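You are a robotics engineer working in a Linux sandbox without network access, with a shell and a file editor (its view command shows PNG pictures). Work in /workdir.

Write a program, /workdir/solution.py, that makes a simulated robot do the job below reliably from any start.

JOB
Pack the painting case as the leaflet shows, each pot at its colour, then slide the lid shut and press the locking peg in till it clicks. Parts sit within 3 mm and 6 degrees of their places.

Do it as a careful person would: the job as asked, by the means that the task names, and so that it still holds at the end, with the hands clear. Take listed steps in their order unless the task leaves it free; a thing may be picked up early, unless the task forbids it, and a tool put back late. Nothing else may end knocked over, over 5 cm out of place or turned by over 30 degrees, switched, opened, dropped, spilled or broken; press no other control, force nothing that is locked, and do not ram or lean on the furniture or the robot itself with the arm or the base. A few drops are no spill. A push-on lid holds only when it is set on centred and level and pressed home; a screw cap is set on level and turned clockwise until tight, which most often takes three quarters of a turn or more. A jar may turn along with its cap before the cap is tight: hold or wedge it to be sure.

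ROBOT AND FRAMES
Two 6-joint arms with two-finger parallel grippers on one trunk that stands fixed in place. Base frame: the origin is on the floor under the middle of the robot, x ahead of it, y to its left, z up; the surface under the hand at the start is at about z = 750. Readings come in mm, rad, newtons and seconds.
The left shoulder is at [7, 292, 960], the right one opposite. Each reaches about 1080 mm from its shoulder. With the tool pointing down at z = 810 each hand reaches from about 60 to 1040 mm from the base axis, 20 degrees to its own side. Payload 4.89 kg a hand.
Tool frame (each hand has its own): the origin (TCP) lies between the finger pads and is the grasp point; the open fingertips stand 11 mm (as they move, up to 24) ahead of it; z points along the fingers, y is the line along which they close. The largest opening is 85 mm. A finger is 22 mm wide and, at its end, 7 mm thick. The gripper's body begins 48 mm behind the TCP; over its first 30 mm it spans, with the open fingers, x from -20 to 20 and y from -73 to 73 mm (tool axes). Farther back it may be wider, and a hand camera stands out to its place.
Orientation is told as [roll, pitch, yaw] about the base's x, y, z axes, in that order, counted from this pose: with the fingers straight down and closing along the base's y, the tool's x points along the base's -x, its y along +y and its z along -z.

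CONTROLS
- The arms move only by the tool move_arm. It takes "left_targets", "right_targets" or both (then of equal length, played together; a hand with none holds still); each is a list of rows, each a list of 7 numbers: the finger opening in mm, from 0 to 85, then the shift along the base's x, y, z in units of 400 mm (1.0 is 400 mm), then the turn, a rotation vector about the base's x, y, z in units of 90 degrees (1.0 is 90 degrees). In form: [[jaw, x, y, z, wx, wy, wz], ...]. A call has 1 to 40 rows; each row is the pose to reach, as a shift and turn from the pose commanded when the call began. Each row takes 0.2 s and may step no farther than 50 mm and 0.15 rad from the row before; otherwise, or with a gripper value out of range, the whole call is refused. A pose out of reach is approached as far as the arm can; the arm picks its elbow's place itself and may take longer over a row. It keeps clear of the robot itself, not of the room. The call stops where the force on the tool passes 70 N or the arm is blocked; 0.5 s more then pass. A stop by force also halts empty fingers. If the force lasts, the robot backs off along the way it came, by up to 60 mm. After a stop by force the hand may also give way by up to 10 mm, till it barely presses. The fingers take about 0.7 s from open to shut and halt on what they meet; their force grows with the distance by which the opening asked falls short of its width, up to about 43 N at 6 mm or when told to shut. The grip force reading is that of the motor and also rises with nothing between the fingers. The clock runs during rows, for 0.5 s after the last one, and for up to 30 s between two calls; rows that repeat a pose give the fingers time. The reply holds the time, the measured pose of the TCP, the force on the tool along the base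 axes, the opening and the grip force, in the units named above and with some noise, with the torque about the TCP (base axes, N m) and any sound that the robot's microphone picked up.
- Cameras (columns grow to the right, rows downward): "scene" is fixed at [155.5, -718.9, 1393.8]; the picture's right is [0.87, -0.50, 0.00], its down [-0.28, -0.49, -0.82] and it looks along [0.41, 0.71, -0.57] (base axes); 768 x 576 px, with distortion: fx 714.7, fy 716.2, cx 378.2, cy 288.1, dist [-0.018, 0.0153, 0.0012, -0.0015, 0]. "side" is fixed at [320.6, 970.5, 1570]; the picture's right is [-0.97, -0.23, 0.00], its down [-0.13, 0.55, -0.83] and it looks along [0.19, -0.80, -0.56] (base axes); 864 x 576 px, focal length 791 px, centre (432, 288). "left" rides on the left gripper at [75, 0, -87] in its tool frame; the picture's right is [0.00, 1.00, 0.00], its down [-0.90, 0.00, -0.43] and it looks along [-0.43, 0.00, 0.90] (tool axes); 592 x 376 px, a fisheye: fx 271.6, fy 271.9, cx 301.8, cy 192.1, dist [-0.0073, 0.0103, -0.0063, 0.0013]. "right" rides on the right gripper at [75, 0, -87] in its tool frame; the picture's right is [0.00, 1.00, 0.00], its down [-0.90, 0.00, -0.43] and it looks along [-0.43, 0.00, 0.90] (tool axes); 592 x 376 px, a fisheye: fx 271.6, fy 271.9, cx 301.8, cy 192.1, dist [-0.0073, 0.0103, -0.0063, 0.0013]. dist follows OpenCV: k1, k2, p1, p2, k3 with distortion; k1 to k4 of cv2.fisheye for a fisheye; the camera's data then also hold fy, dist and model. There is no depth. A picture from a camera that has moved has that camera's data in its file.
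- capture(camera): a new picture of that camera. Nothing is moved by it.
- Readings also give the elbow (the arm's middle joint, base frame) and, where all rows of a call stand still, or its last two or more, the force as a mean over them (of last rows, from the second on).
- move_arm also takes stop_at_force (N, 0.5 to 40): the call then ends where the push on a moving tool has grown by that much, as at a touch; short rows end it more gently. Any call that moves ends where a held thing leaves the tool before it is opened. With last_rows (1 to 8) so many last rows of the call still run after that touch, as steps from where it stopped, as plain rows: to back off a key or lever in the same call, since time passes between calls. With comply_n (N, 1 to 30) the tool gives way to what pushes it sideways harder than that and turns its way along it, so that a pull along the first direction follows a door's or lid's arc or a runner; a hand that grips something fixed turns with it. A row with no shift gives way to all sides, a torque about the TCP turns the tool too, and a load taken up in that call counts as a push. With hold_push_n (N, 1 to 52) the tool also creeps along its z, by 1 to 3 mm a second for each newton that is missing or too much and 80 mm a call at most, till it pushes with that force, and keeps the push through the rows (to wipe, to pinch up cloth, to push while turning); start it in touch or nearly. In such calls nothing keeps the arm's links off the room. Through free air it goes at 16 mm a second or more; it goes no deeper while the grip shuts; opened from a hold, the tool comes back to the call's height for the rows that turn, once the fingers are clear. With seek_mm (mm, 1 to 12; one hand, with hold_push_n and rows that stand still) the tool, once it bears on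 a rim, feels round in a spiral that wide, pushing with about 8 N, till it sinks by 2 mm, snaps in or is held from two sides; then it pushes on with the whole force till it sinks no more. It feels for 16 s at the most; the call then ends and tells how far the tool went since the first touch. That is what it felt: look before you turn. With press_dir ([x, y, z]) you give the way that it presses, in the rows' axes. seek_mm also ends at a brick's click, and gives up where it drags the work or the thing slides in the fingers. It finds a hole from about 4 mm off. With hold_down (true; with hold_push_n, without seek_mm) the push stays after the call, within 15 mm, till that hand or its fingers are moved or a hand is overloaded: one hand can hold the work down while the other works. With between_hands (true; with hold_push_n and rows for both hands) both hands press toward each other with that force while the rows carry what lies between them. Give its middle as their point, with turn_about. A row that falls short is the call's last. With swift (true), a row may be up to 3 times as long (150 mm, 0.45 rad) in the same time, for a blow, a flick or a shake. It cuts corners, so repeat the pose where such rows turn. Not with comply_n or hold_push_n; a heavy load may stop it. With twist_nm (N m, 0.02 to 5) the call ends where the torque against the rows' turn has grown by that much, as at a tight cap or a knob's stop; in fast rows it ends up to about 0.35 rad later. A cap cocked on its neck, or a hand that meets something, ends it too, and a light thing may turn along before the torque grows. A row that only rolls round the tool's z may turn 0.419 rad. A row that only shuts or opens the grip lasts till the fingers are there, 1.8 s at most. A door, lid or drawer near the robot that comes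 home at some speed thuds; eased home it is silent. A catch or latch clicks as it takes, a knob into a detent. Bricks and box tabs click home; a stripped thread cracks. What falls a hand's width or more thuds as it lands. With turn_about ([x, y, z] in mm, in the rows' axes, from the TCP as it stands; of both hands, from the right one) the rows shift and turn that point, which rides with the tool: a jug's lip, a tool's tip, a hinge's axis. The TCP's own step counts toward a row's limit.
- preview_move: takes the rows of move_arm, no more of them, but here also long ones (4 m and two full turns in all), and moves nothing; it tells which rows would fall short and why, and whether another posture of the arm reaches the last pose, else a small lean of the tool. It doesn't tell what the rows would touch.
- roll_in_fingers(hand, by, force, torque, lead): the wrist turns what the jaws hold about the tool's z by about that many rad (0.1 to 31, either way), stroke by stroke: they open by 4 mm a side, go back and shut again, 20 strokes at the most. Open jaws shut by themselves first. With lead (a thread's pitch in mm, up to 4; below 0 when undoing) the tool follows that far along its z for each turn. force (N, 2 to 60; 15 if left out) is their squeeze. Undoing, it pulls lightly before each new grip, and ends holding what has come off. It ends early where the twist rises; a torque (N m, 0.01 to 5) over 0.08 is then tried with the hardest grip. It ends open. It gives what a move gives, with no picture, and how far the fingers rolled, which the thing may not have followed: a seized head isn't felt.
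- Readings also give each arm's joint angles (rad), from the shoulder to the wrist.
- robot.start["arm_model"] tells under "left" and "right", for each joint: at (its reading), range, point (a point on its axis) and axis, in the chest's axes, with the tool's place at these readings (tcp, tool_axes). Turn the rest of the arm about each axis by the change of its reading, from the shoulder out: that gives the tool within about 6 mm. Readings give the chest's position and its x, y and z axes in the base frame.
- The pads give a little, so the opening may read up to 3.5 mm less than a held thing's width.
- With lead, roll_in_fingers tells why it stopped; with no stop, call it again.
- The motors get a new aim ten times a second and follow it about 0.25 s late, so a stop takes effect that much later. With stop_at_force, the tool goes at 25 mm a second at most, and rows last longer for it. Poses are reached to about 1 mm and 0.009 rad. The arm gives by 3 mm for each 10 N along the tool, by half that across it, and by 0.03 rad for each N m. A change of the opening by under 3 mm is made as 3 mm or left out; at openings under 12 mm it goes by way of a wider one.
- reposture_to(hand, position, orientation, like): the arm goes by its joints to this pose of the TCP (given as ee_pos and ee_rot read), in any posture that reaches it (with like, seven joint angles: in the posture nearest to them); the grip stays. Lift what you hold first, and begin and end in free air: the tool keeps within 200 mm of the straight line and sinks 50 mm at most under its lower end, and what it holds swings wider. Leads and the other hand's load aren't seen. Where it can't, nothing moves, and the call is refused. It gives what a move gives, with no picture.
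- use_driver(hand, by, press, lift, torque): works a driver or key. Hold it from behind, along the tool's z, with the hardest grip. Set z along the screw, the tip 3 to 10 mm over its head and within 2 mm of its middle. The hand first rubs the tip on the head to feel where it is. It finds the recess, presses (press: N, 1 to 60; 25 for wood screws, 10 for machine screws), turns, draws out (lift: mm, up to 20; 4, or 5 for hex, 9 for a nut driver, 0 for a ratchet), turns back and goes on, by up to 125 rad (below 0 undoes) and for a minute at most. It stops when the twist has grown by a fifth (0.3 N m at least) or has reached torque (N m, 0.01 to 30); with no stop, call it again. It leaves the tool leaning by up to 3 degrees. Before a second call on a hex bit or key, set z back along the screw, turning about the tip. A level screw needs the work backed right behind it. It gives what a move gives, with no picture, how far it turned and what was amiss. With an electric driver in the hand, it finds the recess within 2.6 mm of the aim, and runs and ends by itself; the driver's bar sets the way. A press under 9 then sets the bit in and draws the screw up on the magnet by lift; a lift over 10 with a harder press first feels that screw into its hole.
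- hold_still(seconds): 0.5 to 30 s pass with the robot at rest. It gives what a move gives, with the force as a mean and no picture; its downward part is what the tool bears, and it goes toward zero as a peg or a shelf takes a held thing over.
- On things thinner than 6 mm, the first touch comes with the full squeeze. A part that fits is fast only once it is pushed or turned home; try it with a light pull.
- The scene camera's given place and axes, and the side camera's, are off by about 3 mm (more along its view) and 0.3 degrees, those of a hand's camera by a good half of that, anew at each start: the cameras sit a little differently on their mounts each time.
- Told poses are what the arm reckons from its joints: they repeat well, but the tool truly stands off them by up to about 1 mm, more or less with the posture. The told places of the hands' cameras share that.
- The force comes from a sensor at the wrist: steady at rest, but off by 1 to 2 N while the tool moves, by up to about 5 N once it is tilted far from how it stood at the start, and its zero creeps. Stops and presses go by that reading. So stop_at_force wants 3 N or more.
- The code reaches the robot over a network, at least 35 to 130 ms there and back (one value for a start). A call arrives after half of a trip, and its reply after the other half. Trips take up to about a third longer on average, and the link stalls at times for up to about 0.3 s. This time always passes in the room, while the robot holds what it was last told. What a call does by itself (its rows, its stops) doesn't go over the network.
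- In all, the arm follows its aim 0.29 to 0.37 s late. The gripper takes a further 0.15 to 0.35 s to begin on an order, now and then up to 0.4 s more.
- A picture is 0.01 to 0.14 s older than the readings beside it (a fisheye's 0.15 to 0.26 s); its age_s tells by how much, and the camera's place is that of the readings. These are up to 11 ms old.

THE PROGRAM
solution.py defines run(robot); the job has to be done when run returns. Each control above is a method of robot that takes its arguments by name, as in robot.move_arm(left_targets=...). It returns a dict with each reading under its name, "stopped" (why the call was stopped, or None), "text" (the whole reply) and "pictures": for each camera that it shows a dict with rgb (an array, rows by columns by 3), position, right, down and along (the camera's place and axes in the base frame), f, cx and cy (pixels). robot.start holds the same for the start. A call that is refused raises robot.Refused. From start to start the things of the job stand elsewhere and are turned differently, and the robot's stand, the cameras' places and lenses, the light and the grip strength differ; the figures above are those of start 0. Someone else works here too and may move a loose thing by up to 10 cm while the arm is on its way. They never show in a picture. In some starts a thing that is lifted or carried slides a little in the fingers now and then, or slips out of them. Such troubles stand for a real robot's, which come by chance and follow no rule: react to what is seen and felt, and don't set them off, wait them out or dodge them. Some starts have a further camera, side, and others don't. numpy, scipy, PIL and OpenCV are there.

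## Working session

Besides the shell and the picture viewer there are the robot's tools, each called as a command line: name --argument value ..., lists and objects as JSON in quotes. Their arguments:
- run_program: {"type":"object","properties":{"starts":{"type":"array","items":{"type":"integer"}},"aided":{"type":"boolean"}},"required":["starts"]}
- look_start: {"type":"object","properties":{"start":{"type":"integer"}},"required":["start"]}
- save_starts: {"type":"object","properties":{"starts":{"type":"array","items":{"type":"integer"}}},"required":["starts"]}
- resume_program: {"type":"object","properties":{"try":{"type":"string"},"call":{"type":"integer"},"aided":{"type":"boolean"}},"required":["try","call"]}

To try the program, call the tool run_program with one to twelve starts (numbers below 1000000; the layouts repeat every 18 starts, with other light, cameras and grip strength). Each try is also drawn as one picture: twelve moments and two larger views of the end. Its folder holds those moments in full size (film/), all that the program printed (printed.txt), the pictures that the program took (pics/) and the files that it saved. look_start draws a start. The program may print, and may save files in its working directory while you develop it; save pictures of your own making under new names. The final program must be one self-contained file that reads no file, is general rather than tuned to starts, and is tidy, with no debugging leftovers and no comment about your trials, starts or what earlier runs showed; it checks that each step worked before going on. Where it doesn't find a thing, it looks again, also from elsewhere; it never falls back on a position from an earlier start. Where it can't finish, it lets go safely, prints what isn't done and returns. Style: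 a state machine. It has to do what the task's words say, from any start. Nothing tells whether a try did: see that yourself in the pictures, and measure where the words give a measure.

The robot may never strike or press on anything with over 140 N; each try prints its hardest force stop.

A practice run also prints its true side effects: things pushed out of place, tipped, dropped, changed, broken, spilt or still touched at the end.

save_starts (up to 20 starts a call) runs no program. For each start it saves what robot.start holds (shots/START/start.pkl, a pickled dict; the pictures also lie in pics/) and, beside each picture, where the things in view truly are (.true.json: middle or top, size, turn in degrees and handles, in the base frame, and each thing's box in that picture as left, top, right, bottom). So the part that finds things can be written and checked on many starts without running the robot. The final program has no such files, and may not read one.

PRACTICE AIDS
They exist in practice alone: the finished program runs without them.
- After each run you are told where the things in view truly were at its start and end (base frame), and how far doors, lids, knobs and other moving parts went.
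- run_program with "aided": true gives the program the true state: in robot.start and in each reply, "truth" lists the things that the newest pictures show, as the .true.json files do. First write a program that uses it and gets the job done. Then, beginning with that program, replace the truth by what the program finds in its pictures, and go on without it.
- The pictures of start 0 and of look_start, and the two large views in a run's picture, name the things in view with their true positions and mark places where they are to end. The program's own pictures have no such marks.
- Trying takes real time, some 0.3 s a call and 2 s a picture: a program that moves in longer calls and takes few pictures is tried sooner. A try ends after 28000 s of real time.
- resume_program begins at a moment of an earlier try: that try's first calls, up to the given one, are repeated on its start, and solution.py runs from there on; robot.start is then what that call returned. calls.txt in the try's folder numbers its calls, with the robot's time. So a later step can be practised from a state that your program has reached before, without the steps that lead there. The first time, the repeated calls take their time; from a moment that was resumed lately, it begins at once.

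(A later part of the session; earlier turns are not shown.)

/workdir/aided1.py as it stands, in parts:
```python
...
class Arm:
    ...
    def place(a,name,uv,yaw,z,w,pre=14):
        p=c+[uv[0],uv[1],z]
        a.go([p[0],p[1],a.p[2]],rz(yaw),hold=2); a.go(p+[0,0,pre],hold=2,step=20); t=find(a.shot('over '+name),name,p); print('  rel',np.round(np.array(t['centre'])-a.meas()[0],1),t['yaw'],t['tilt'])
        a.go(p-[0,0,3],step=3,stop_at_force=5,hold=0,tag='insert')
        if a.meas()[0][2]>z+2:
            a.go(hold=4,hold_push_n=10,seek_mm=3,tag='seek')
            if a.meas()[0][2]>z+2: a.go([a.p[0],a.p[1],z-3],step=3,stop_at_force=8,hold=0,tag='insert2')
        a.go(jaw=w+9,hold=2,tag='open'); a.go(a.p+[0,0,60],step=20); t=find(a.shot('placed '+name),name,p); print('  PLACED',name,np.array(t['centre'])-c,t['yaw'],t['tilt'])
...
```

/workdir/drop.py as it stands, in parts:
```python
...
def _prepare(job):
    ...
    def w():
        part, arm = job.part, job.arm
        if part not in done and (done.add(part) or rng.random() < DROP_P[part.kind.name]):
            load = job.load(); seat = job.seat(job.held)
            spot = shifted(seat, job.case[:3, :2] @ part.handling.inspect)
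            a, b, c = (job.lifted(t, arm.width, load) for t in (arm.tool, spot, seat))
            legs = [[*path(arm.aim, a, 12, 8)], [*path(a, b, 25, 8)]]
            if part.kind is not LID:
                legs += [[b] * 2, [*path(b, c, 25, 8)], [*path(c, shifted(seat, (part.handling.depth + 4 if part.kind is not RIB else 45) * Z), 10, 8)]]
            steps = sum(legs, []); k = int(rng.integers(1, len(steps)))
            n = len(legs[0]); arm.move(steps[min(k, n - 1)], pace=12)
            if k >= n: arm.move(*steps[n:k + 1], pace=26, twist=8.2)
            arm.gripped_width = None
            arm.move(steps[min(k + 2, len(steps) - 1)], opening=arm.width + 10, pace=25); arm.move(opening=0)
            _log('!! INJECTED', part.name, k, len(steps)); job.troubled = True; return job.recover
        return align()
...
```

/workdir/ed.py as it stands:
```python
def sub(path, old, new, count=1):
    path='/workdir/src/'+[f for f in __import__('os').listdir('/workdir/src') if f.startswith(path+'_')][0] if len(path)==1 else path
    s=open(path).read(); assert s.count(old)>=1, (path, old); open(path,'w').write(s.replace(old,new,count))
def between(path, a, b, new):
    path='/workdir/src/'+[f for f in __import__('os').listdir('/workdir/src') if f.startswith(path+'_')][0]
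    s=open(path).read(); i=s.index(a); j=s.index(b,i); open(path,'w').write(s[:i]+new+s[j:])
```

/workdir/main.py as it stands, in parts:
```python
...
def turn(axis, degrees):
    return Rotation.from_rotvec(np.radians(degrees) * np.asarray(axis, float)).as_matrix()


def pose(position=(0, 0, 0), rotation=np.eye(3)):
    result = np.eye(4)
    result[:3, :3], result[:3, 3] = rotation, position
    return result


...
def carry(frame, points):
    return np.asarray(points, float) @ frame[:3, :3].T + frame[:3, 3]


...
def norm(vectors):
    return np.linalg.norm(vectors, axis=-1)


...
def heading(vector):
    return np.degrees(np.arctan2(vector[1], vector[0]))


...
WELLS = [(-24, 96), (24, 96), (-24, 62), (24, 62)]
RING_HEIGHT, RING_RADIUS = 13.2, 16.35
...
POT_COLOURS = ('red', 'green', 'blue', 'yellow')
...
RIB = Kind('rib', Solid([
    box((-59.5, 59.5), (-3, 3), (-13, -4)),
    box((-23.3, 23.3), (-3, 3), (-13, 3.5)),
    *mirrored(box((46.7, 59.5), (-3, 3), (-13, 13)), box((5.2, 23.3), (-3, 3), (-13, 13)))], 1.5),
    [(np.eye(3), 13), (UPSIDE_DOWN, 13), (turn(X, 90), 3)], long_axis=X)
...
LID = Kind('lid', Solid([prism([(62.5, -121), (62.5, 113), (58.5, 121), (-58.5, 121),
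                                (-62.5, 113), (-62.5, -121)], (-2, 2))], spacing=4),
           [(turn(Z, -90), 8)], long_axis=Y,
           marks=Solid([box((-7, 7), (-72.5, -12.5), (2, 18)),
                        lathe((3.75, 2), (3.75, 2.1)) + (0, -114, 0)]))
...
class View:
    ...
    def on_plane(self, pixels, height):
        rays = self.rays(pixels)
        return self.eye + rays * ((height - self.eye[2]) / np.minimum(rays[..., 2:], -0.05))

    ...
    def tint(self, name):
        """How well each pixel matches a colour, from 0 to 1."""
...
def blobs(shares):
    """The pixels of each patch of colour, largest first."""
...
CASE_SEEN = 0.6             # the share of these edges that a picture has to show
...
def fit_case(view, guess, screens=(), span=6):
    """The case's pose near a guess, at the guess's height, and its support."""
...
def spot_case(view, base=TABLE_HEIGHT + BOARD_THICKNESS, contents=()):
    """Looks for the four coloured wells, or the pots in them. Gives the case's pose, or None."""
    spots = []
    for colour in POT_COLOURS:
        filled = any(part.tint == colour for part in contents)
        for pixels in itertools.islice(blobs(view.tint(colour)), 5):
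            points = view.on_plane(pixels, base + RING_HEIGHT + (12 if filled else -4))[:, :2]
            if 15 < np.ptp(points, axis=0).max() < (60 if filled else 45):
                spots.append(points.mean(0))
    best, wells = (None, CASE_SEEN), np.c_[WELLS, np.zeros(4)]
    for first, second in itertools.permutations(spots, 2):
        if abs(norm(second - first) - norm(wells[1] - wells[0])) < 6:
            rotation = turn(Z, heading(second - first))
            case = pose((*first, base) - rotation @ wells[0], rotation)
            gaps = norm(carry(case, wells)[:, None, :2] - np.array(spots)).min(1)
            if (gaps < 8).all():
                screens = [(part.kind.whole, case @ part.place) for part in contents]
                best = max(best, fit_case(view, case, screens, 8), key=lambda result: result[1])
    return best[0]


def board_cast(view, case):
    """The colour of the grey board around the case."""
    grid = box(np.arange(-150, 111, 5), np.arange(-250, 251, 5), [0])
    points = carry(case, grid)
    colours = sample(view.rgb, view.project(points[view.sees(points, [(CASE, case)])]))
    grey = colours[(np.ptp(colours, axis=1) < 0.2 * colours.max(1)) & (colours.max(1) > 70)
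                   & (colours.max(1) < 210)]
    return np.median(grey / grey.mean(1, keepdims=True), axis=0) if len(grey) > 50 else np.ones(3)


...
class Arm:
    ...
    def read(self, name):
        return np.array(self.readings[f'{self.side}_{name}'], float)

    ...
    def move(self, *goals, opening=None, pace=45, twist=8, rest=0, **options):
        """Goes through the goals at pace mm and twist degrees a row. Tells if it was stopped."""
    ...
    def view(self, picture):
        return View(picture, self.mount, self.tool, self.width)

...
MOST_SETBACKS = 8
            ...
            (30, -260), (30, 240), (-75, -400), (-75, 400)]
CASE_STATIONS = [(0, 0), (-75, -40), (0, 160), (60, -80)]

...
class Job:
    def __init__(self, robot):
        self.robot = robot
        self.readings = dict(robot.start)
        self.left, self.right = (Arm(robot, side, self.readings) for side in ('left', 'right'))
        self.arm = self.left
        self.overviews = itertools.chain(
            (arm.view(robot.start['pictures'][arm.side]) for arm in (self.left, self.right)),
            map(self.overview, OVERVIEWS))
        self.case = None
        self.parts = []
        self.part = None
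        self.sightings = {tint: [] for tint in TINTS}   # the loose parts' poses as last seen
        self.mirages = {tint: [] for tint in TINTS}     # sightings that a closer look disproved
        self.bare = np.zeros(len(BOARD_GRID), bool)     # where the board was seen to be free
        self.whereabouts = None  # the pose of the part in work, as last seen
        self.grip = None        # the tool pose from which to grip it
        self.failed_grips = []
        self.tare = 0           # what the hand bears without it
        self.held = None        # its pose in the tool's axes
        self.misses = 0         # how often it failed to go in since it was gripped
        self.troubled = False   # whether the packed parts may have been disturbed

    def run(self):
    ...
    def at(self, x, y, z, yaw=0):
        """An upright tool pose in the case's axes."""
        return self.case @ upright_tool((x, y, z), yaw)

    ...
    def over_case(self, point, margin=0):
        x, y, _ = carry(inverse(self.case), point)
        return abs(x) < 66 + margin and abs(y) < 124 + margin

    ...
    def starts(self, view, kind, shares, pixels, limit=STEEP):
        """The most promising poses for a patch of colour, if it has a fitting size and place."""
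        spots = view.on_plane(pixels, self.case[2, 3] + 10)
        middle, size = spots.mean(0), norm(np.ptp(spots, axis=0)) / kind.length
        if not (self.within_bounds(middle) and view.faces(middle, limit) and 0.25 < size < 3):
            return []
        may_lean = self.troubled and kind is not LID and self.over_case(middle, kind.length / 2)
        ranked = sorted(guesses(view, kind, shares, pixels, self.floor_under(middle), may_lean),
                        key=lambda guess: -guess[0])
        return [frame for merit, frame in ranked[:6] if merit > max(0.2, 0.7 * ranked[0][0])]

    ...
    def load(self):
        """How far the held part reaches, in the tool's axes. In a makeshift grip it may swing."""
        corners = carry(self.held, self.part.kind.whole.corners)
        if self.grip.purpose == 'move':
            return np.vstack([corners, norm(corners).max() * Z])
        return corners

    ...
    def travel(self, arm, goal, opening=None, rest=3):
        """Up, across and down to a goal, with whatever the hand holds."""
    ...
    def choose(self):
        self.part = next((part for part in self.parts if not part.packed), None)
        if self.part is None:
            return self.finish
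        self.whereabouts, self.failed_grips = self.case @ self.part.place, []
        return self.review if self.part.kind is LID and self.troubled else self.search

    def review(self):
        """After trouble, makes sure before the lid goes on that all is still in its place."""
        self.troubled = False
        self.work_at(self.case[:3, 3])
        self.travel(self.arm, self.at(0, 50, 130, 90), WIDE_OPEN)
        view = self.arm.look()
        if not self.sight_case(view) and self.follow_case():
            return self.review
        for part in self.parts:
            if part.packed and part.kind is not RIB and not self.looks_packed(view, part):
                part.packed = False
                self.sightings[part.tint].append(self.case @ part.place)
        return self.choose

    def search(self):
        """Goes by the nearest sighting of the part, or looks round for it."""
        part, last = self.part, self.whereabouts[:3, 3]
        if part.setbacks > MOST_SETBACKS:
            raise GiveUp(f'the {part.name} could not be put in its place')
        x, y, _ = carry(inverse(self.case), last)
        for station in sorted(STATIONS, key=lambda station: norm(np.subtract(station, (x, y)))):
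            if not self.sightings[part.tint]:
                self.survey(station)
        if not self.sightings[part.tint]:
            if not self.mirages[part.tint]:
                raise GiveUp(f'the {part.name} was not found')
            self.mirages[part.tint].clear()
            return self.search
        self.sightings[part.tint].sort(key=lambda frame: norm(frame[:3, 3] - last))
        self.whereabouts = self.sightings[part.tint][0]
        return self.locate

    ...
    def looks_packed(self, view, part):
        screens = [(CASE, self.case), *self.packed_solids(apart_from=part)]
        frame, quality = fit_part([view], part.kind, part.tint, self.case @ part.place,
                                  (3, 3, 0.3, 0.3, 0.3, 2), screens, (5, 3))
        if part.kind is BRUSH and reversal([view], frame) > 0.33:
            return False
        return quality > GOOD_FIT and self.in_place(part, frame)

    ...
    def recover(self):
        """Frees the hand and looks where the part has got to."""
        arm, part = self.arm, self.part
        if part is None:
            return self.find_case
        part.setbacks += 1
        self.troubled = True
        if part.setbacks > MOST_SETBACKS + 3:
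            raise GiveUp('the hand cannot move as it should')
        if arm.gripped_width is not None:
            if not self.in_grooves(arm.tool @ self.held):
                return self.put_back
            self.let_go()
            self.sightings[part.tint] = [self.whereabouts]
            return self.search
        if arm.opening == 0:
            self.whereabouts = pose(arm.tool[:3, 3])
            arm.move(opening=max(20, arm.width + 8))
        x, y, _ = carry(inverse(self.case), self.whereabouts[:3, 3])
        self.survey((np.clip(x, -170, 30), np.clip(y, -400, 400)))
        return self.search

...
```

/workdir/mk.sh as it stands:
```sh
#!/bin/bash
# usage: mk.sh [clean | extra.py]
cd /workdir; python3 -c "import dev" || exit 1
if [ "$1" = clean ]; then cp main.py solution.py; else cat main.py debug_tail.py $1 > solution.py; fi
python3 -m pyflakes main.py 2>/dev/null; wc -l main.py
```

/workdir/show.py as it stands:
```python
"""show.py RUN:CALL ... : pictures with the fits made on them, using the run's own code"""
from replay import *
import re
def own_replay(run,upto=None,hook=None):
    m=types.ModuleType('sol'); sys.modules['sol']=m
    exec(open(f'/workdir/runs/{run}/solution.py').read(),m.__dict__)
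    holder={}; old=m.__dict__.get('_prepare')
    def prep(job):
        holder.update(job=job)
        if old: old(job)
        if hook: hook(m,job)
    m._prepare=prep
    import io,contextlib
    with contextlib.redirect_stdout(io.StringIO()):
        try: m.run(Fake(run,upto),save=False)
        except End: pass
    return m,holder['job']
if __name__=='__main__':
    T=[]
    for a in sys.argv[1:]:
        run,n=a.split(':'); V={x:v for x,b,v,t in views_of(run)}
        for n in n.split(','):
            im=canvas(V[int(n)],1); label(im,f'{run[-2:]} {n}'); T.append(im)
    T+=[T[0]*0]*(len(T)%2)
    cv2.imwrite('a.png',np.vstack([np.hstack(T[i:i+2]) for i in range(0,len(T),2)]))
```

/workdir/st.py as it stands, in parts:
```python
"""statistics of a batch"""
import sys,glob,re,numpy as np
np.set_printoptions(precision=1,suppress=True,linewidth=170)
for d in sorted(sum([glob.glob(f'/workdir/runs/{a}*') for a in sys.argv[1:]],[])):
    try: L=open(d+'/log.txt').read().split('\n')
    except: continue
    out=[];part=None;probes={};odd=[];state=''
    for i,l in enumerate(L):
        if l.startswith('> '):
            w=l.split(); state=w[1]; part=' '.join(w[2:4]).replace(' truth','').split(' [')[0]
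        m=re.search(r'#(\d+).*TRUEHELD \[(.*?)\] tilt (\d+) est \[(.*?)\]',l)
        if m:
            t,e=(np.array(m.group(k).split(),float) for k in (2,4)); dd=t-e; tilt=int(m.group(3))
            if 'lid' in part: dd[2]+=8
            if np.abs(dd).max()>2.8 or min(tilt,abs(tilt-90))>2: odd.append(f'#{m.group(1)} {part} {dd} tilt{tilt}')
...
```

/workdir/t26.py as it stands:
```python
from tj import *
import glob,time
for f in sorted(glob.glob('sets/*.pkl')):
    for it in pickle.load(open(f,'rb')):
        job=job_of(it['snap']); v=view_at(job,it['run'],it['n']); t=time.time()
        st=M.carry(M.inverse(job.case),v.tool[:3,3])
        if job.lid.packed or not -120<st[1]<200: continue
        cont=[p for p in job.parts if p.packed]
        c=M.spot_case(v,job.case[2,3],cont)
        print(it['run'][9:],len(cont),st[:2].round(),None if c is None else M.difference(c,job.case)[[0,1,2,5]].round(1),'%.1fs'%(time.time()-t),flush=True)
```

View /workdir/a.png

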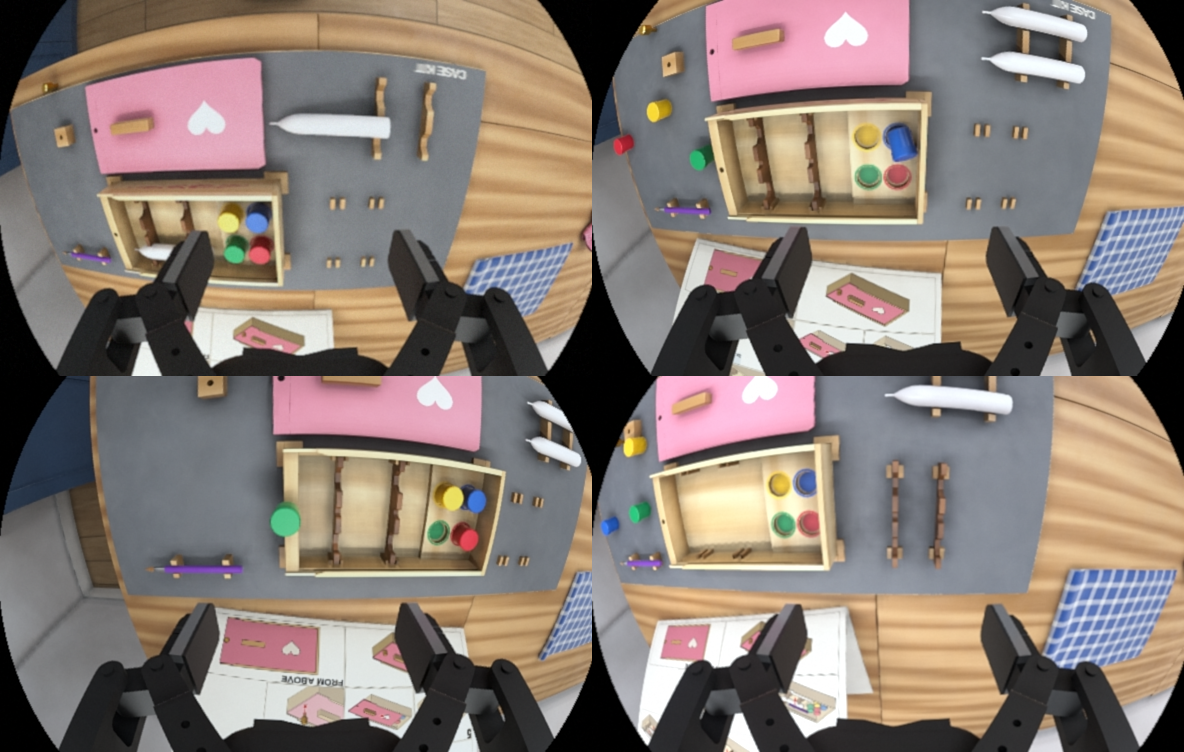

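```bash
cd /workdir && cat > e.py <<'E'
from ed import *
between('e','    spots = []\n','def board_cast','''    spots = []
    for colour in POT_COLOURS:
        filled = any(part.tint == colour for part in contents)
        for pixels in itertools.islice(blobs(view.tint(colour)), 15):
            points = view.on_plane(pixels, base + RING_HEIGHT + (12 if filled else -4))[:, :2]
            if 15 < np.ptp(points, axis=0).max() < (60 if filled else 45):
                spots.append(points.mean(0))
    best, wells = (None, CASE_SEEN), np.c_[WELLS, np.zeros(4)]
    for (first, second), well in itertools.product(itertools.permutations(spots, 2), wells[::2]):
        if abs(norm(second - first) - norm(wells[1] - wells[0])) < 6:
            rotation = turn(Z, heading(second - first))
            case = pose((*first, base) - rotation @ well, rotation)
            gaps = norm(carry(case, wells)[:, None, :2] - np.array(spots)).min(1)
            if (gaps < 8).sum() >= 3:
                screens = [(part.kind.whole, case @ part.place) for part in contents]
                best = max(best, fit_case(view, case, screens, 8), key=lambda result: result[1])
    return best[0]


''')
sub('i','CASE_STATIONS = [(0, 0), (-75, -40), (0, 160), (60, -80)]','CASE_STATIONS = [(20, 40), (-50, -50), (40, 170)]')
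E
python3 e.py && ./mk.sh && timeout 500 python3 t26.py; ls shots | wc -l; ls shots/5
```

```text
1818 main.py
51 5 [ 20. -64.] [ 0.3 -0.2  0.1  0.1] 0.3s
51 8 [ -1. -23.] [-0.3 -0.3  0.3  0.2] 0.3s
52 0 [20. 27.] [-0.3  0.2 -0.3 -0.4] 0.2s
52 7 [-33. -17.] [-0.2 -0.6 -0.   0.1] 0.3s
52 8 [-25. 182.] [-70.2 351.1   1.1   0.1] 0.2s
53 1 [ 18. 144.] [-0.1 -0.8  0.2  0. ] 0.3s
53 2 [-25.  -7.] [-0.2 -0.5 -0.2  0.1] 0.3s
54 4 [-24. -41.] [-0.6 -0.5 -0.1  0. ] 0.3s
57 8 [  0. -16.] [-1.3 -0.3  0.1  0.9] 0.3s
58 1 [22. 22.] [-0.3 -0.4  0.2  0. ] 0.2s
58 7 [-116.  149.] [-0.4 -0.5  0.1 -0.1] 0.1s
58 8 [ -0. -15.] [-0.3 -0.6 -0.  -0.2] 0.3s
60 0 [ 16. 121.] [ 0.1 -0.5  0.1  0.1] 0.2s
61 2 [-23.  95.] [-0.6 -0.1 -0.  -0.1] 0.1s
61 5 [   6. -102.] [-0.1 -0.   0.1  0.1] 0.2s
61 7 [-32. -19.] [-0.5 -0.3  0.1  0. ] 0.3s
62 3 [24. 76.] [ 0.1 -0.1  0.1 -0. ] 0.3s
62 8 [ -1. -29.] [ 0.  -0.2  0.3  0. ] 0.3s
63 1 [20. 96.] [ 0.6 -0.3  0.2  0. ] 0.2s
64 1 [-1. -2.] [-0.2  0.1  0.   0. ] 0.3s
65 0 [ 15. 194.] [-0.2 -0.1  0.3  0.1] 0.2s
65 3 [24. -7.] [ 0.3 -0.3 -0.  -0. ] 0.3s
65 4 [-25. -41.] [ 0.1 -0.5  0.2  0. ] 0.3s
66 0 [ 22. -44.] [-0.4 -0.5 -0.2  0.4] 0.2s
66 1 [21. 22.] [-0.1 -0.7  0.2 -0. ] 0.2s
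66 6 [ 30. -32.] [-0.6 -0.8 -0.2  0.4] 0.3s
18
pics
start.pkl
```

```bash
cd /workdir && cat > t28.py <<'E'
import pickle,glob,json,types,time,numpy as np, dev, main as M
for d in sorted(glob.glob('shots/*'),key=lambda s:int(s.split('/')[1])):
    st=pickle.load(open(d+'/start.pkl','rb')); job=M.Job(types.SimpleNamespace(start=st))
    tr=[t for f in glob.glob(d+'/pics/*true.json') for t in (lambda j: j if isinstance(j,list) else j.get('things',[]))(json.load(open(f))) if t['name']=='painting case']
    out=[]
    for a in (job.left,job.right):
        t=time.time(); c=M.spot_case(a.view(st['pictures'][a.side]))
        out.append(None if c is None else ((c[:2,3]-np.array(tr[0]['centre'])[:2]).round(1).tolist(), round(M.heading(c[:3,0]),1), round(time.time()-t,1)))
    print(d,out,tr[0].get('yaw'))
E
timeout 500 python3 t28.py
```

```text
shots/0 [([-3.0, -0.8], np.float64(0.0), 0.3), ([-2.9, -0.9], np.float64(0.3), 0.2)] -90.0
shots/1 [([-2.7, -1.6], np.float64(-0.1), 0.3), ([-0.6, 3.5], np.float64(-0.1), 0.1)] -90.0
shots/2 [([-1.1, 3.8], np.float64(0.0), 0.3), ([-1.4, 0.5], np.float64(-0.0), 0.1)] -90.0
shots/3 [([-2.4, 0.5], np.float64(-0.1), 0.2), ([-0.6, 0.1], np.float64(-0.1), 0.1)] -90.0
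shots/4 [([-6.9, 4.5], np.float64(-0.1), 0.3), ([-2.1, -1.6], np.float64(-0.1), 0.2)] -90.0
shots/5 [([-2.8, -1.4], np.float64(0.0), 0.3), ([-1.5, -1.3], np.float64(0.1), 0.3)] -90.0
shots/6 [([2.3, -2.4], np.float64(0.0), 0.3), ([3.5, -2.1], np.float64(-0.1), 0.1)] -90.0
shots/7 [([-1.5, -0.8], np.float64(0.0), 0.3), ([-1.9, 1.3], np.float64(-0.1), 0.2)] -90.0
shots/8 [([-0.5, -2.6], np.float64(-0.1), 0.3), ([-0.1, -3.6], np.float64(-0.0), 0.2)] -90.0
shots/9 [None, ([-4.0, -0.8], np.float64(0.2), 0.1)] -90.0
shots/10 [([-3.3, 0.3], np.float64(0.4), 0.3), ([1.9, -0.9], np.float64(0.1), 0.1)] -90.0
shots/11 [([-1.5, 0.4], np.float64(0.1), 0.2), ([-2.5, 1.0], np.float64(0.3), 0.2)] -90.0
shots/12 [([-0.7, -2.4], np.float64(-0.2), 0.3), ([-1.6, -4.2], np.float64(0.0), 0.3)] -90.0
shots/13 [([-0.5, 3.4], np.float64(0.2), 0.3), ([-0.3, -2.7], np.float64(0.1), 0.2)] -90.0
shots/14 [([2.8, 1.3], np.float64(0.1), 0.3), ([2.6, -0.3], np.float64(-0.2), 0.2)] -90.0
shots/15 [([-3.2, -0.1], np.float64(-0.0), 0.3), ([-1.7, 0.5], np.float64(-0.5), 0.2)] -90.0
shots/16 [([-3.2, -1.2], np.float64(-0.1), 0.3), ([-0.4, 0.0], np.float64(0.0), 0.2)] -90.0
shots/17 [([-1.7, -3.2], np.float64(-0.1), 0.3), ([-1.8, 0.6], np.float64(0.1), 0.2)] -90.0
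```

```bash
cd /workdir && cat > e.py <<'E'
from ed import *
sub('i','''        self.troubled = False   # whether the packed parts may have been disturbed
''','')
sub('i','''        may_lean = self.troubled and kind is not LID and self.over_case(middle, kind.length / 2)
''','''        may_lean = (kind is not LID and self.over_case(middle, kind.length / 2)
                    and any(part.setbacks for part in self.parts))
''')
sub('i','return self.review if self.part.kind is LID and self.troubled else self.search','return self.review if self.part.kind is LID else self.search')
sub('i','''        """After trouble, makes sure before the lid goes on that all is still in its place."""
        self.troubled = False
''','''        """Makes sure before the lid goes on that all is still in its place."""
''')
sub('i','''        for part in self.parts:
            if part.packed and part.kind is not RIB and not self.looks_packed(view, part):
                part.packed = False
                self.sightings[part.tint].append(self.case @ part.place)
        return self.choose
''','''        amiss = [part for part in self.parts
                 if part.packed and part.kind is not RIB and not self.looks_packed(view, part)]
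        for part in amiss:
            part.packed = False
            part.setbacks += 1
            self.sightings[part.tint].append(self.case @ part.place)
        return self.choose if amiss else self.search
''')
sub('i','''        self.troubled = True
''','')
E
python3 e.py && ./mk.sh && grep -n "troubled" main.py mkresume.py; cat > t29.py <<'E'
import glob,re
for d in sorted(glob.glob('runs/01[4-9]*')+glob.glob('runs/0[2-9]*')):
    try: L=open(d+'/log.txt').read().split('\n')
    except: continue
    state='';row=[]
    for l in L:
        if l.startswith('> '):
            if state=='review': print(d[5:],' '.join(row),'->',l[:30]); row=[]
            state=l.split()[1]
        m=re.match(r'\s+fit (\w+) ([\d.]+) \[(.*?)\] \[(.*?)\]',l)
        if m and state=='review':
            p=[float(v) for v in m.group(3).split()]; row.append(f'{m.group(1)[:3]}{m.group(2)}/{(p[0]**2+p[1]**2)**.5:.1f}')
E
python3 t29.py
```

```text
1818 main.py
mkresume.py:8:      plain={k:getattr(job,k) for k in('sightings','whereabouts','held','misses','troubled','bare') if hasattr(job,k)},grip=job.grip and dict(job.grip.__dict__),readings=rd)))
014_start31 blu0.68/0.6 red0.76/0.5 yel0.73/0.7 gre0.76/0.7 whi0.94/0.6 whi0.94/0.9 pur0.9/0.5 -> > choose lid 
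014_start34 blu0.7/0.4 red0.78/0.6 yel0.71/0.6 gre0.77/0.6 whi0.96/0.6 whi0.94/0.8 pur0.9/1.2 -> > choose lid 
015_start35 blu0.69/0.6 red0.8/0.7 yel0.69/0.8 gre0.77/0.5 whi0.94/0.9 whi0.95/0.9 pur0.9/0.8 -> > choose lid 
015_start36 blu0.73/0.4 red0.77/1.0 yel0.74/0.3 gre0.77/0.2 whi0.95/0.5 whi0.95/0.4 pur0.91/0.8 -> > choose lid 
016_start41 blu0.72/0.1 red0.78/0.7 yel0.67/0.4 gre0.77/0.6 whi0.95/0.9 whi0.96/0.9 pur0.93/0.7 -> > choose lid 
019_start46 blu0.72/0.3 red0.82/0.6 yel0.67/0.4 gre0.82/0.4 whi0.96/1.0 whi0.94/0.7 pur0.91/0.9 -> > choose lid 
019_start50 blu0.73/0.4 red0.76/0.4 yel0.69/0.5 gre0.84/0.6 whi0.95/1.2 whi0.95/0.6 pur0.88/1.3 -> > choose lid 
024_start51 blu0.74/0.6 red0.74/0.3 yel0.67/0.5 gre0.77/0.2 whi0.94/0.8 whi0.95/0.8 pur0.92/0.2 -> > choose lid 
024_start53 blu0.7/0.9 red0.79/0.4 yel0.71/0.3 gre0.79/0.4 whi0.95/0.9 whi0.95/0.8 pur0.87/0.7 -> > choose lid 
024_start57 blu0.72/0.7 red0.8/1.2 yel0.7/0.7 gre0.81/0.3 whi0.96/0.5 whi0.96/0.8 pur0.91/0.6 -> > choose lid 
024_start58 blu0.69/0.6 red0.75/0.6 yel0.67/0.2 gre0.75/0.4 whi0.96/0.5 whi0.94/1.0 pur0.92/0.8 -> > choose lid 
029_start59 blu0.69/0.5 red0.73/0.4 yel0.62/0.7 gre0.77/0.6 whi0.94/1.2 whi0.94/0.8 pur0.86/0.8 -> > choose lid 
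029_start60 blu0.72/0.8 red0.8/0.5 yel0.68/0.2 gre0.77/0.6 whi0.95/1.2 whi0.95/0.8 pur0.86/0.5 -> > choose lid 
029_start61 blu0.68/0.4 red0.72/0.6 yel0.67/0.8 gre0.74/1.0 whi0.95/0.6 whi0.94/0.1 pur0.94/1.5 -> > choose lid 
029_start62 blu0.72/0.3 red0.71/0.2 yel0.71/0.3 gre0.79/0.6 whi0.96/0.4 whi0.95/0.9 pur0.91/0.5 -> > choose lid 
029_start64 blu0.68/0.3 red0.78/0.7 yel0.68/0.3 gre0.8/0.5 whi0.94/0.4 whi0.94/0.6 pur0.87/0.8 -> > choose lid 
029_start65 blu0.7/1.0 red0.77/1.1 yel0.67/0.7 gre0.79/0.6 whi0.95/0.7 whi0.96/0.7 pur0.94/1.0 -> > choose lid 
029_start66 blu0.69/0.5 red0.78/0.5 yel0.7/0.3 gre0.77/0.3 whi0.94/0.7 whi0.95/0.7 pur0.92/0.6 -> > choose lid 
```

```bash
cd /workdir && cat > e.py <<'E'
from ed import *
sub('i','''since it was gripped
''','''since it was gripped
        self.reviewed = False   # whether the packed parts were looked over since the last setback
''')
sub('i','return self.review if self.part.kind is LID else self.search','return self.review if self.part.kind is LID and not self.reviewed else self.search')
between('i','        amiss = [part','    def search(self)','''        for part in self.parts:
            if part.packed and part.kind is not RIB and not self.looks_packed(view, part):
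                part.packed = False
                self.sightings[part.tint].append(self.case @ part.place)
        self.reviewed = True
        return self.choose

''')
sub('i','''        part.setbacks += 1
        if part.setbacks > MOST_SETBACKS + 3:''','''        part.setbacks += 1
        self.reviewed = False
        if part.setbacks > MOST_SETBACKS + 3:''')
E
python3 e.py && sed -i "s/'misses','troubled','bare'/'misses','reviewed','bare'/" mkresume.py && sed -i 's/ job.troubled = True;//' drop.py && cat > shove.py <<'E'

def _prepare(job):
    rng = np.random.default_rng(int(np.asarray(job.robot.start['pictures']['left']['rgb'], int).sum()))
    k = int(rng.choice([1, 3, 5, 7, 8, 9])); far = rng.uniform(25, 70); x = rng.uniform(-35, 35); choose = job.choose; done = []
    def w():
        if sum(p.packed for p in job.parts) == k and not done:
            done.append(1); arm = job.arm
            job.travel(arm, job.at(x, 145, 55, 90), opening=0)
            arm.move(job.at(x, 145, 44, 90), job.at(x, 135 - far, 44, 90), pace=4)
            arm.move(job.at(x, 145 - far, 44, 90), job.at(x, 145 - far, 110, 90), pace=10); arm.move(opening=40)
            print('INJECTED shove after', k, round(far), round(x))
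        return choose()
    job.choose = w
E
./mk.sh shove.py; awk 'length>100' main.py
```

```text
1819 main.py
```

run_program --starts '[67,68,69,70]'

```text
start 67: the program ran to its end; ended at 386 s after 214 calls; force stops 0; side effects: none; picture: runs/030_start67/film.png
truly, at the start (base frame, mm): notched rib middle [580.0, 75.0, 772.0], turned -90.0 degrees; notched rib middle [580.0, 125.0, 772.0], turned -90.0 degrees; blank candle middle [397.0, 129.0, 778.0], turned 0.0 degrees; blank candle middle [449.0, 129.0, 778.0], turned 0.0 degrees; kit brush middle [635.0, -364.0, 777.0], turned 180.0 degrees; red paint pot middle [454.0, -360.0, 774.0], turned -144.0 degrees; green paint pot middle [578.0, -331.0, 774.0], turned 144.0 degrees; blue paint pot middle [531.0, -462.0, 774.0], turned -108.0 degrees; yellow paint pot middle [505.0, -333.0, 774.0], turned 171.0 degrees; sliding lid middle [420.0, -133.0, 777.0], turned -90.0 degrees; locking peg middle [414.0, -296.0, 775.0], turned 14.0 degrees; painting case middle [565.0, -119.0, 783.0], turned -90.0 degrees; case kit board middle [520.0, -115.0, 764.0], turned -90.0 degrees; case leaflet middle [837.0, -167.0, 883.0], turned -97.0 degrees
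truly, at the end (base frame, mm): notched rib middle [563.0, -216.0, 777.0], turned -91.0 degrees; notched rib middle [563.0, -150.0, 777.0], turned -91.0 degrees; blank candle middle [528.0, -185.0, 784.0], turned 179.0 degrees; blank candle middle [598.0, -187.0, 784.0], turned -1.0 degrees; kit brush middle [563.0, -184.0, 785.0], turned 179.0 degrees; red paint pot middle [589.0, -52.0, 779.0], turned -146.0 degrees; green paint pot middle [588.0, -85.0, 779.0], turned 143.0 degrees; blue paint pot middle [540.0, -51.0, 779.0], turned -109.0 degrees; yellow paint pot middle [540.0, -85.0, 779.0], turned 171.0 degrees; sliding lid middle [564.0, -151.0, 808.0], turned -91.0 degrees; locking peg middle [561.0, -264.0, 802.0], turned 12.0 degrees; painting case middle [563.0, -147.0, 783.0], turned -91.0 degrees; case kit board middle [519.0, -143.0, 764.0], turned -91.0 degrees
152 INJECTED shove after 8 35 4
214 The case is packed, shut and locked.
calls 214 cpu 17

start 68: the program ran to its end; ended at 420 s after 217 calls; force stops 0; side effects: none; picture: runs/030_start68/film.png
truly, at the start (base frame, mm): notched rib middle [680.0, 225.0, 772.0], turned -90.0 degrees; notched rib middle [680.0, 275.0, 772.0], turned -90.0 degrees; blank candle middle [497.0, 279.0, 778.0], turned 0.0 degrees; blank candle middle [549.0, 279.0, 778.0], turned 0.0 degrees; kit brush middle [735.0, -214.0, 777.0], turned 180.0 degrees; red paint pot middle [641.0, -285.0, 774.0], turned 45.0 degrees; green paint pot middle [680.0, -143.0, 774.0], turned 174.0 degrees; blue paint pot middle [665.0, -225.0, 774.0], turned -90.0 degrees; yellow paint pot middle [536.0, -141.0, 774.0], turned -23.0 degrees; sliding lid middle [520.0, 17.0, 777.0], turned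 -90.0 degrees; locking peg middle [470.0, -184.0, 775.0], turned 162.0 degrees; case kit board middle [620.0, 35.0, 764.0], turned -90.0 degrees; painting case middle [665.0, 31.0, 783.0], turned -90.0 degrees; case leaflet middle [928.0, 18.0, 883.0], turned -88.0 degrees
truly, at the end (base frame, mm): notched rib middle [657.0, -94.0, 777.0], turned -92.0 degrees; notched rib middle [659.0, -27.0, 777.0], turned -92.0 degrees; blank candle middle [622.0, -62.0, 784.0], turned -2.0 degrees; blank candle middle [693.0, -65.0, 784.0], turned -2.0 degrees; kit brush middle [658.0, -61.0, 785.0], turned 178.0 degrees; red paint pot middle [687.0, 70.0, 779.0], turned 40.0 degrees; green paint pot middle [686.0, 36.0, 779.0], turned 169.0 degrees; blue paint pot middle [639.0, 71.0, 779.0], turned -14.0 degrees; yellow paint pot middle [638.0, 38.0, 779.0], turned -28.0 degrees; sliding lid middle [659.0, -29.0, 808.0], turned -92.0 degrees; locking peg middle [655.0, -142.0, 802.0], turned 157.0 degrees; painting case middle [659.0, -25.0, 783.0], turned -92.0 degrees; case kit board middle [615.0, -20.0, 764.0], turned -92.0 degrees
42 INJECTED shove after 1 64 16
217 The case is packed, shut and locked.
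calls 217 cpu 28

start 69: the program ran to its end; ended at 378 s after 214 calls; force stops 0; side effects: none; picture: runs/030_start69/film.png
truly, at the start (base frame, mm): notched rib middle [680.0, 225.0, 772.0], turned -90.0 degrees; notched rib middle [680.0, 275.0, 772.0], turned -90.0 degrees; blank candle middle [497.0, 279.0, 778.0], turned 0.0 degrees; blank candle middle [549.0, 279.0, 778.0], turned 0.0 degrees; kit brush middle [735.0, -214.0, 777.0], turned 180.0 degrees; red paint pot middle [565.0, -300.0, 774.0], turned 65.0 degrees; green paint pot middle [665.0, -155.0, 774.0], turned -90.0 degrees; blue paint pot middle [653.0, -258.0, 774.0], turned -112.0 degrees; yellow paint pot middle [619.0, -175.0, 774.0], turned -136.0 degrees; sliding lid middle [520.0, 17.0, 777.0], turned -90.0 degrees; locking peg middle [454.0, -201.0, 775.0], turned 89.0 degrees; painting case middle [665.0, 31.0, 783.0], turned -90.0 degrees; case kit board middle [620.0, 35.0, 764.0], turned -90.0 degrees; case leaflet middle [922.0, 135.0, 883.0], turned -88.0 degrees
truly, at the end (base frame, mm): notched rib middle [655.0, -96.0, 777.0], turned -93.0 degrees; notched rib middle [658.0, -29.0, 777.0], turned -92.0 degrees; blank candle middle [621.0, -64.0, 784.0], turned -3.0 degrees; blank candle middle [692.0, -67.0, 784.0], turned -3.0 degrees; kit brush middle [656.0, -64.0, 785.0], turned 178.0 degrees; red paint pot middle [687.0, 67.0, 779.0], turned 62.0 degrees; green paint pot middle [685.0, 34.0, 779.0], turned -95.0 degrees; blue paint pot middle [638.0, 69.0, 779.0], turned -114.0 degrees; yellow paint pot middle [637.0, 35.0, 779.0], turned -138.0 degrees; sliding lid middle [658.0, -31.0, 808.0], turned -92.0 degrees; locking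 peg middle [654.0, -145.0, 802.0], turned 82.0 degrees; case leaflet middle [922.0, 135.0, 883.0], turned -88.0 degrees; painting case middle [659.0, -28.0, 783.0], turned -92.0 degrees; case kit board middle [615.0, -22.0, 764.0], turned -93.0 degrees
104 INJECTED shove after 5 66 20
214 The case is packed, shut and locked.
calls 214 cpu 16

start 70: the program ran to its end; ended at 418 s after 227 calls; force stops 0; side effects: none; picture: runs/030_start70/film.png
truly, at the start (base frame, mm): notched rib middle [630.0, 75.0, 772.0], turned -90.0 degrees; notched rib middle [630.0, 125.0, 772.0], turned -90.0 degrees; blank candle middle [447.0, 129.0, 778.0], turned 0.0 degrees; blank candle middle [499.0, 129.0, 778.0], turned 0.0 degrees; kit brush middle [685.0, -364.0, 777.0], turned 180.0 degrees; red paint pot middle [491.0, -416.0, 774.0], turned 13.0 degrees; green paint pot middle [598.0, -323.0, 774.0], turned 134.0 degrees; blue paint pot middle [587.0, -451.0, 774.0], turned 89.0 degrees; yellow paint pot middle [502.0, -265.0, 774.0], turned 26.0 degrees; sliding lid middle [455.0, -90.0, 777.0], turned 90.0 degrees; locking peg middle [451.0, -284.0, 775.0], turned -147.0 degrees; painting case middle [615.0, -119.0, 783.0], turned -90.0 degrees; case kit board middle [570.0, -115.0, 764.0], turned -90.0 degrees
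truly, at the end (base frame, mm): notched rib middle [610.0, -225.0, 777.0], turned -91.0 degrees; notched rib middle [612.0, -159.0, 777.0], turned -91.0 degrees; blank candle middle [575.0, -196.0, 784.0], turned 179.0 degrees; blank candle middle [646.0, -197.0, 784.0], turned -1.0 degrees; kit brush middle [611.0, -194.0, 785.0], turned 179.0 degrees; red paint pot middle [637.0, -61.0, 779.0], turned 10.0 degrees; green paint pot middle [637.0, -96.0, 779.0], turned 131.0 degrees; blue paint pot middle [590.0, -61.0, 779.0], turned 87.0 degrees; yellow paint pot middle [589.0, -95.0, 779.0], turned 24.0 degrees; sliding lid middle [611.0, -161.0, 808.0], turned -91.0 degrees; locking peg middle [609.0, -274.0, 802.0], turned -150.0 degrees; painting case middle [612.0, -157.0, 783.0], turned -91.0 degrees; case kit board middle [567.0, -153.0, 764.0], turned -91.0 degrees
74 INJECTED shove after 3 45 -5
149 candle: it slipped out of the fingers
227 The case is packed, shut and locked.
calls 227 cpu 17
```

View /workdir/runs/030_start70/film.png

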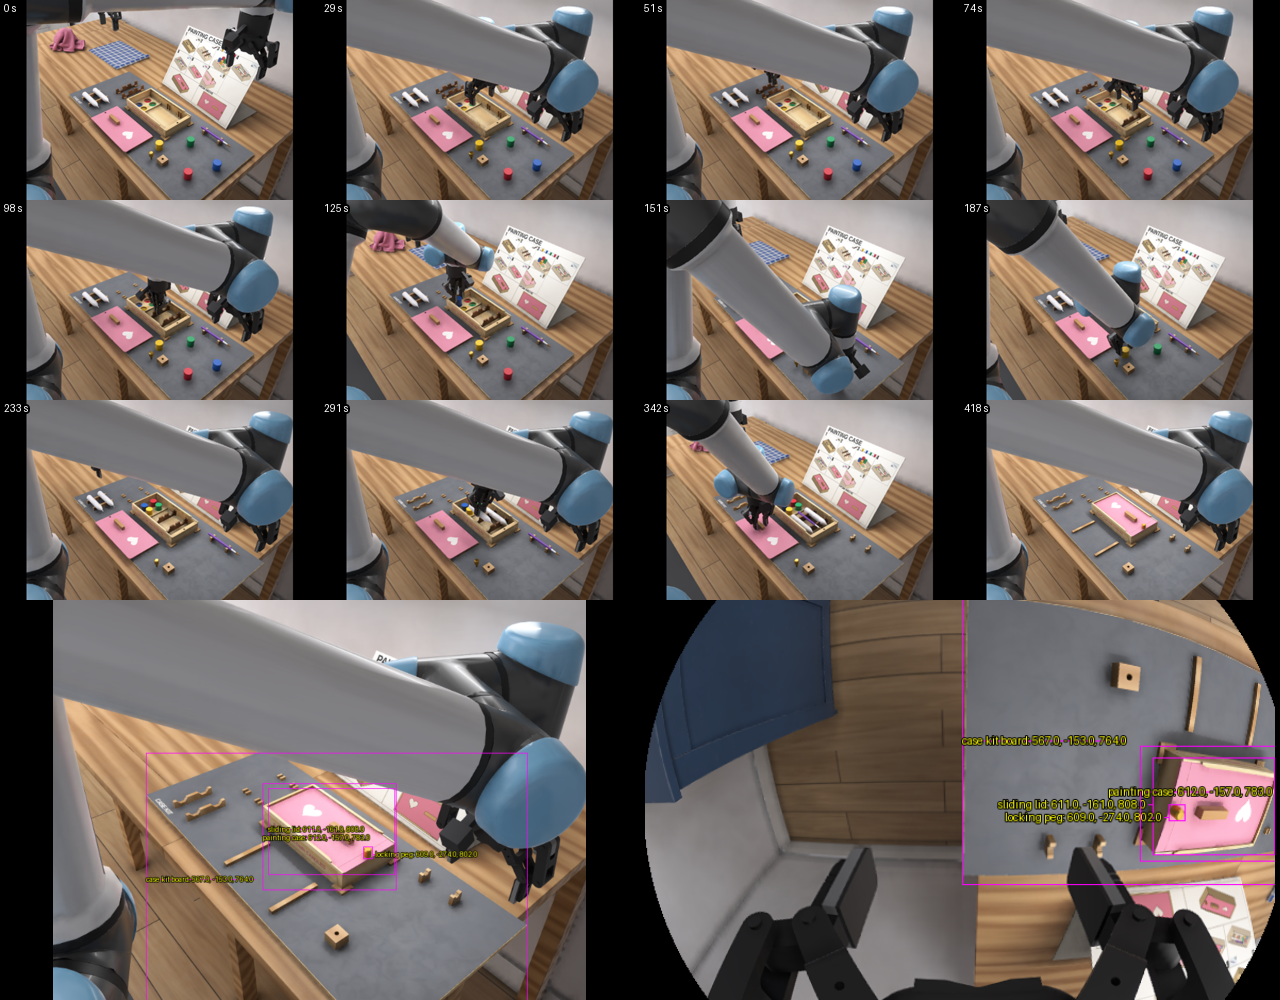

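```bash
cd /workdir && python3 st.py 030; grep -n -A14 "INJECTED" runs/030_start69/log.txt | cut -c1-150 | head -5; grep -n "case 0\.[0-5]" runs/030_*/log.txt | head -20; ./mk.sh drop.py
```

```text
030_start67 probes {}  ODD []
030_start68 probes {}  ODD []
030_start69 probes {}  ODD []
030_start70 probes {}  ODD []
214:!! INJECTED shove after 5 66 20
215-> choose yellow pot 
216-> search green pot 
217-> locate green pot 
218-  #105 192.7 r11 p[ -55.01 -185.51  121.5 ] r[-0.69  0.17 90.01] F[0.5, 0.4, 0.6] T[-0.04, 0.06, 0.0] w85.1   
runs/030_start67/log.txt:2:    case 0.39 [ 0.03 -2.    0.02 -0.09]
runs/030_start67/log.txt:3:    case 0.38 [ 4.54 -1.17  0.02 -3.27]
runs/030_start67/log.txt:345:    case 0.38 [-1.5   5.63 -0.16 -0.7 ]
runs/030_start67/log.txt:348:    case 0.27 [ 0.87 -1.27  0.02 -1.08]
runs/030_start67/log.txt:349:    case 0.23 [-2.98  5.61  0.02  1.55]
runs/030_start68/log.txt:2:    case 0.33 [ 1.87 -2.24 -0.14 -1.66]
runs/030_start68/log.txt:3:    case 0.32 [ 2.81 -1.75 -0.14 -0.92]
runs/030_start68/log.txt:104:    case 0.33 [-2.21 -8.4   0.18 -2.62]
runs/030_start68/log.txt:107:    case 0.32 [-10.1    3.22   0.04   6.66]
runs/030_start68/log.txt:108:    case 0.34 [ 4.51 -1.72  0.01 -2.88]
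runs/030_start69/log.txt:2:    case 0.28 [-2.79  2.98 -0.12  0.95]
runs/030_start69/log.txt:3:    case 0.28 [ 6.63  1.37 -0.11 -3.96]
runs/030_start69/log.txt:234:    case 0.47 [-2.91 -0.24 -0.01 -2.47]
runs/030_start69/log.txt:237:    case 0.32 [ 0.9  -1.26 -0.04 -0.05]
runs/030_start69/log.txt:238:    case 0.31 [-6.77 -0.98 -0.04  3.71]
runs/030_start70/log.txt:2:    case 0.38 [ 1.49 -2.33  0.   -0.6 ]
runs/030_start70/log.txt:3:    case 0.39 [ 5.06 -2.06  0.   -2.83]
runs/030_start70/log.txt:176:    case 0.48 [-1.49 -6.51  0.07 -1.21]
runs/030_start70/log.txt:179:    case 0.35 [ 1.01 -1.63  0.06 -0.11]
runs/030_start70/log.txt:180:    case 0.34 [-0.59 -0.61  0.06  0.8 ]
1819 main.py
```

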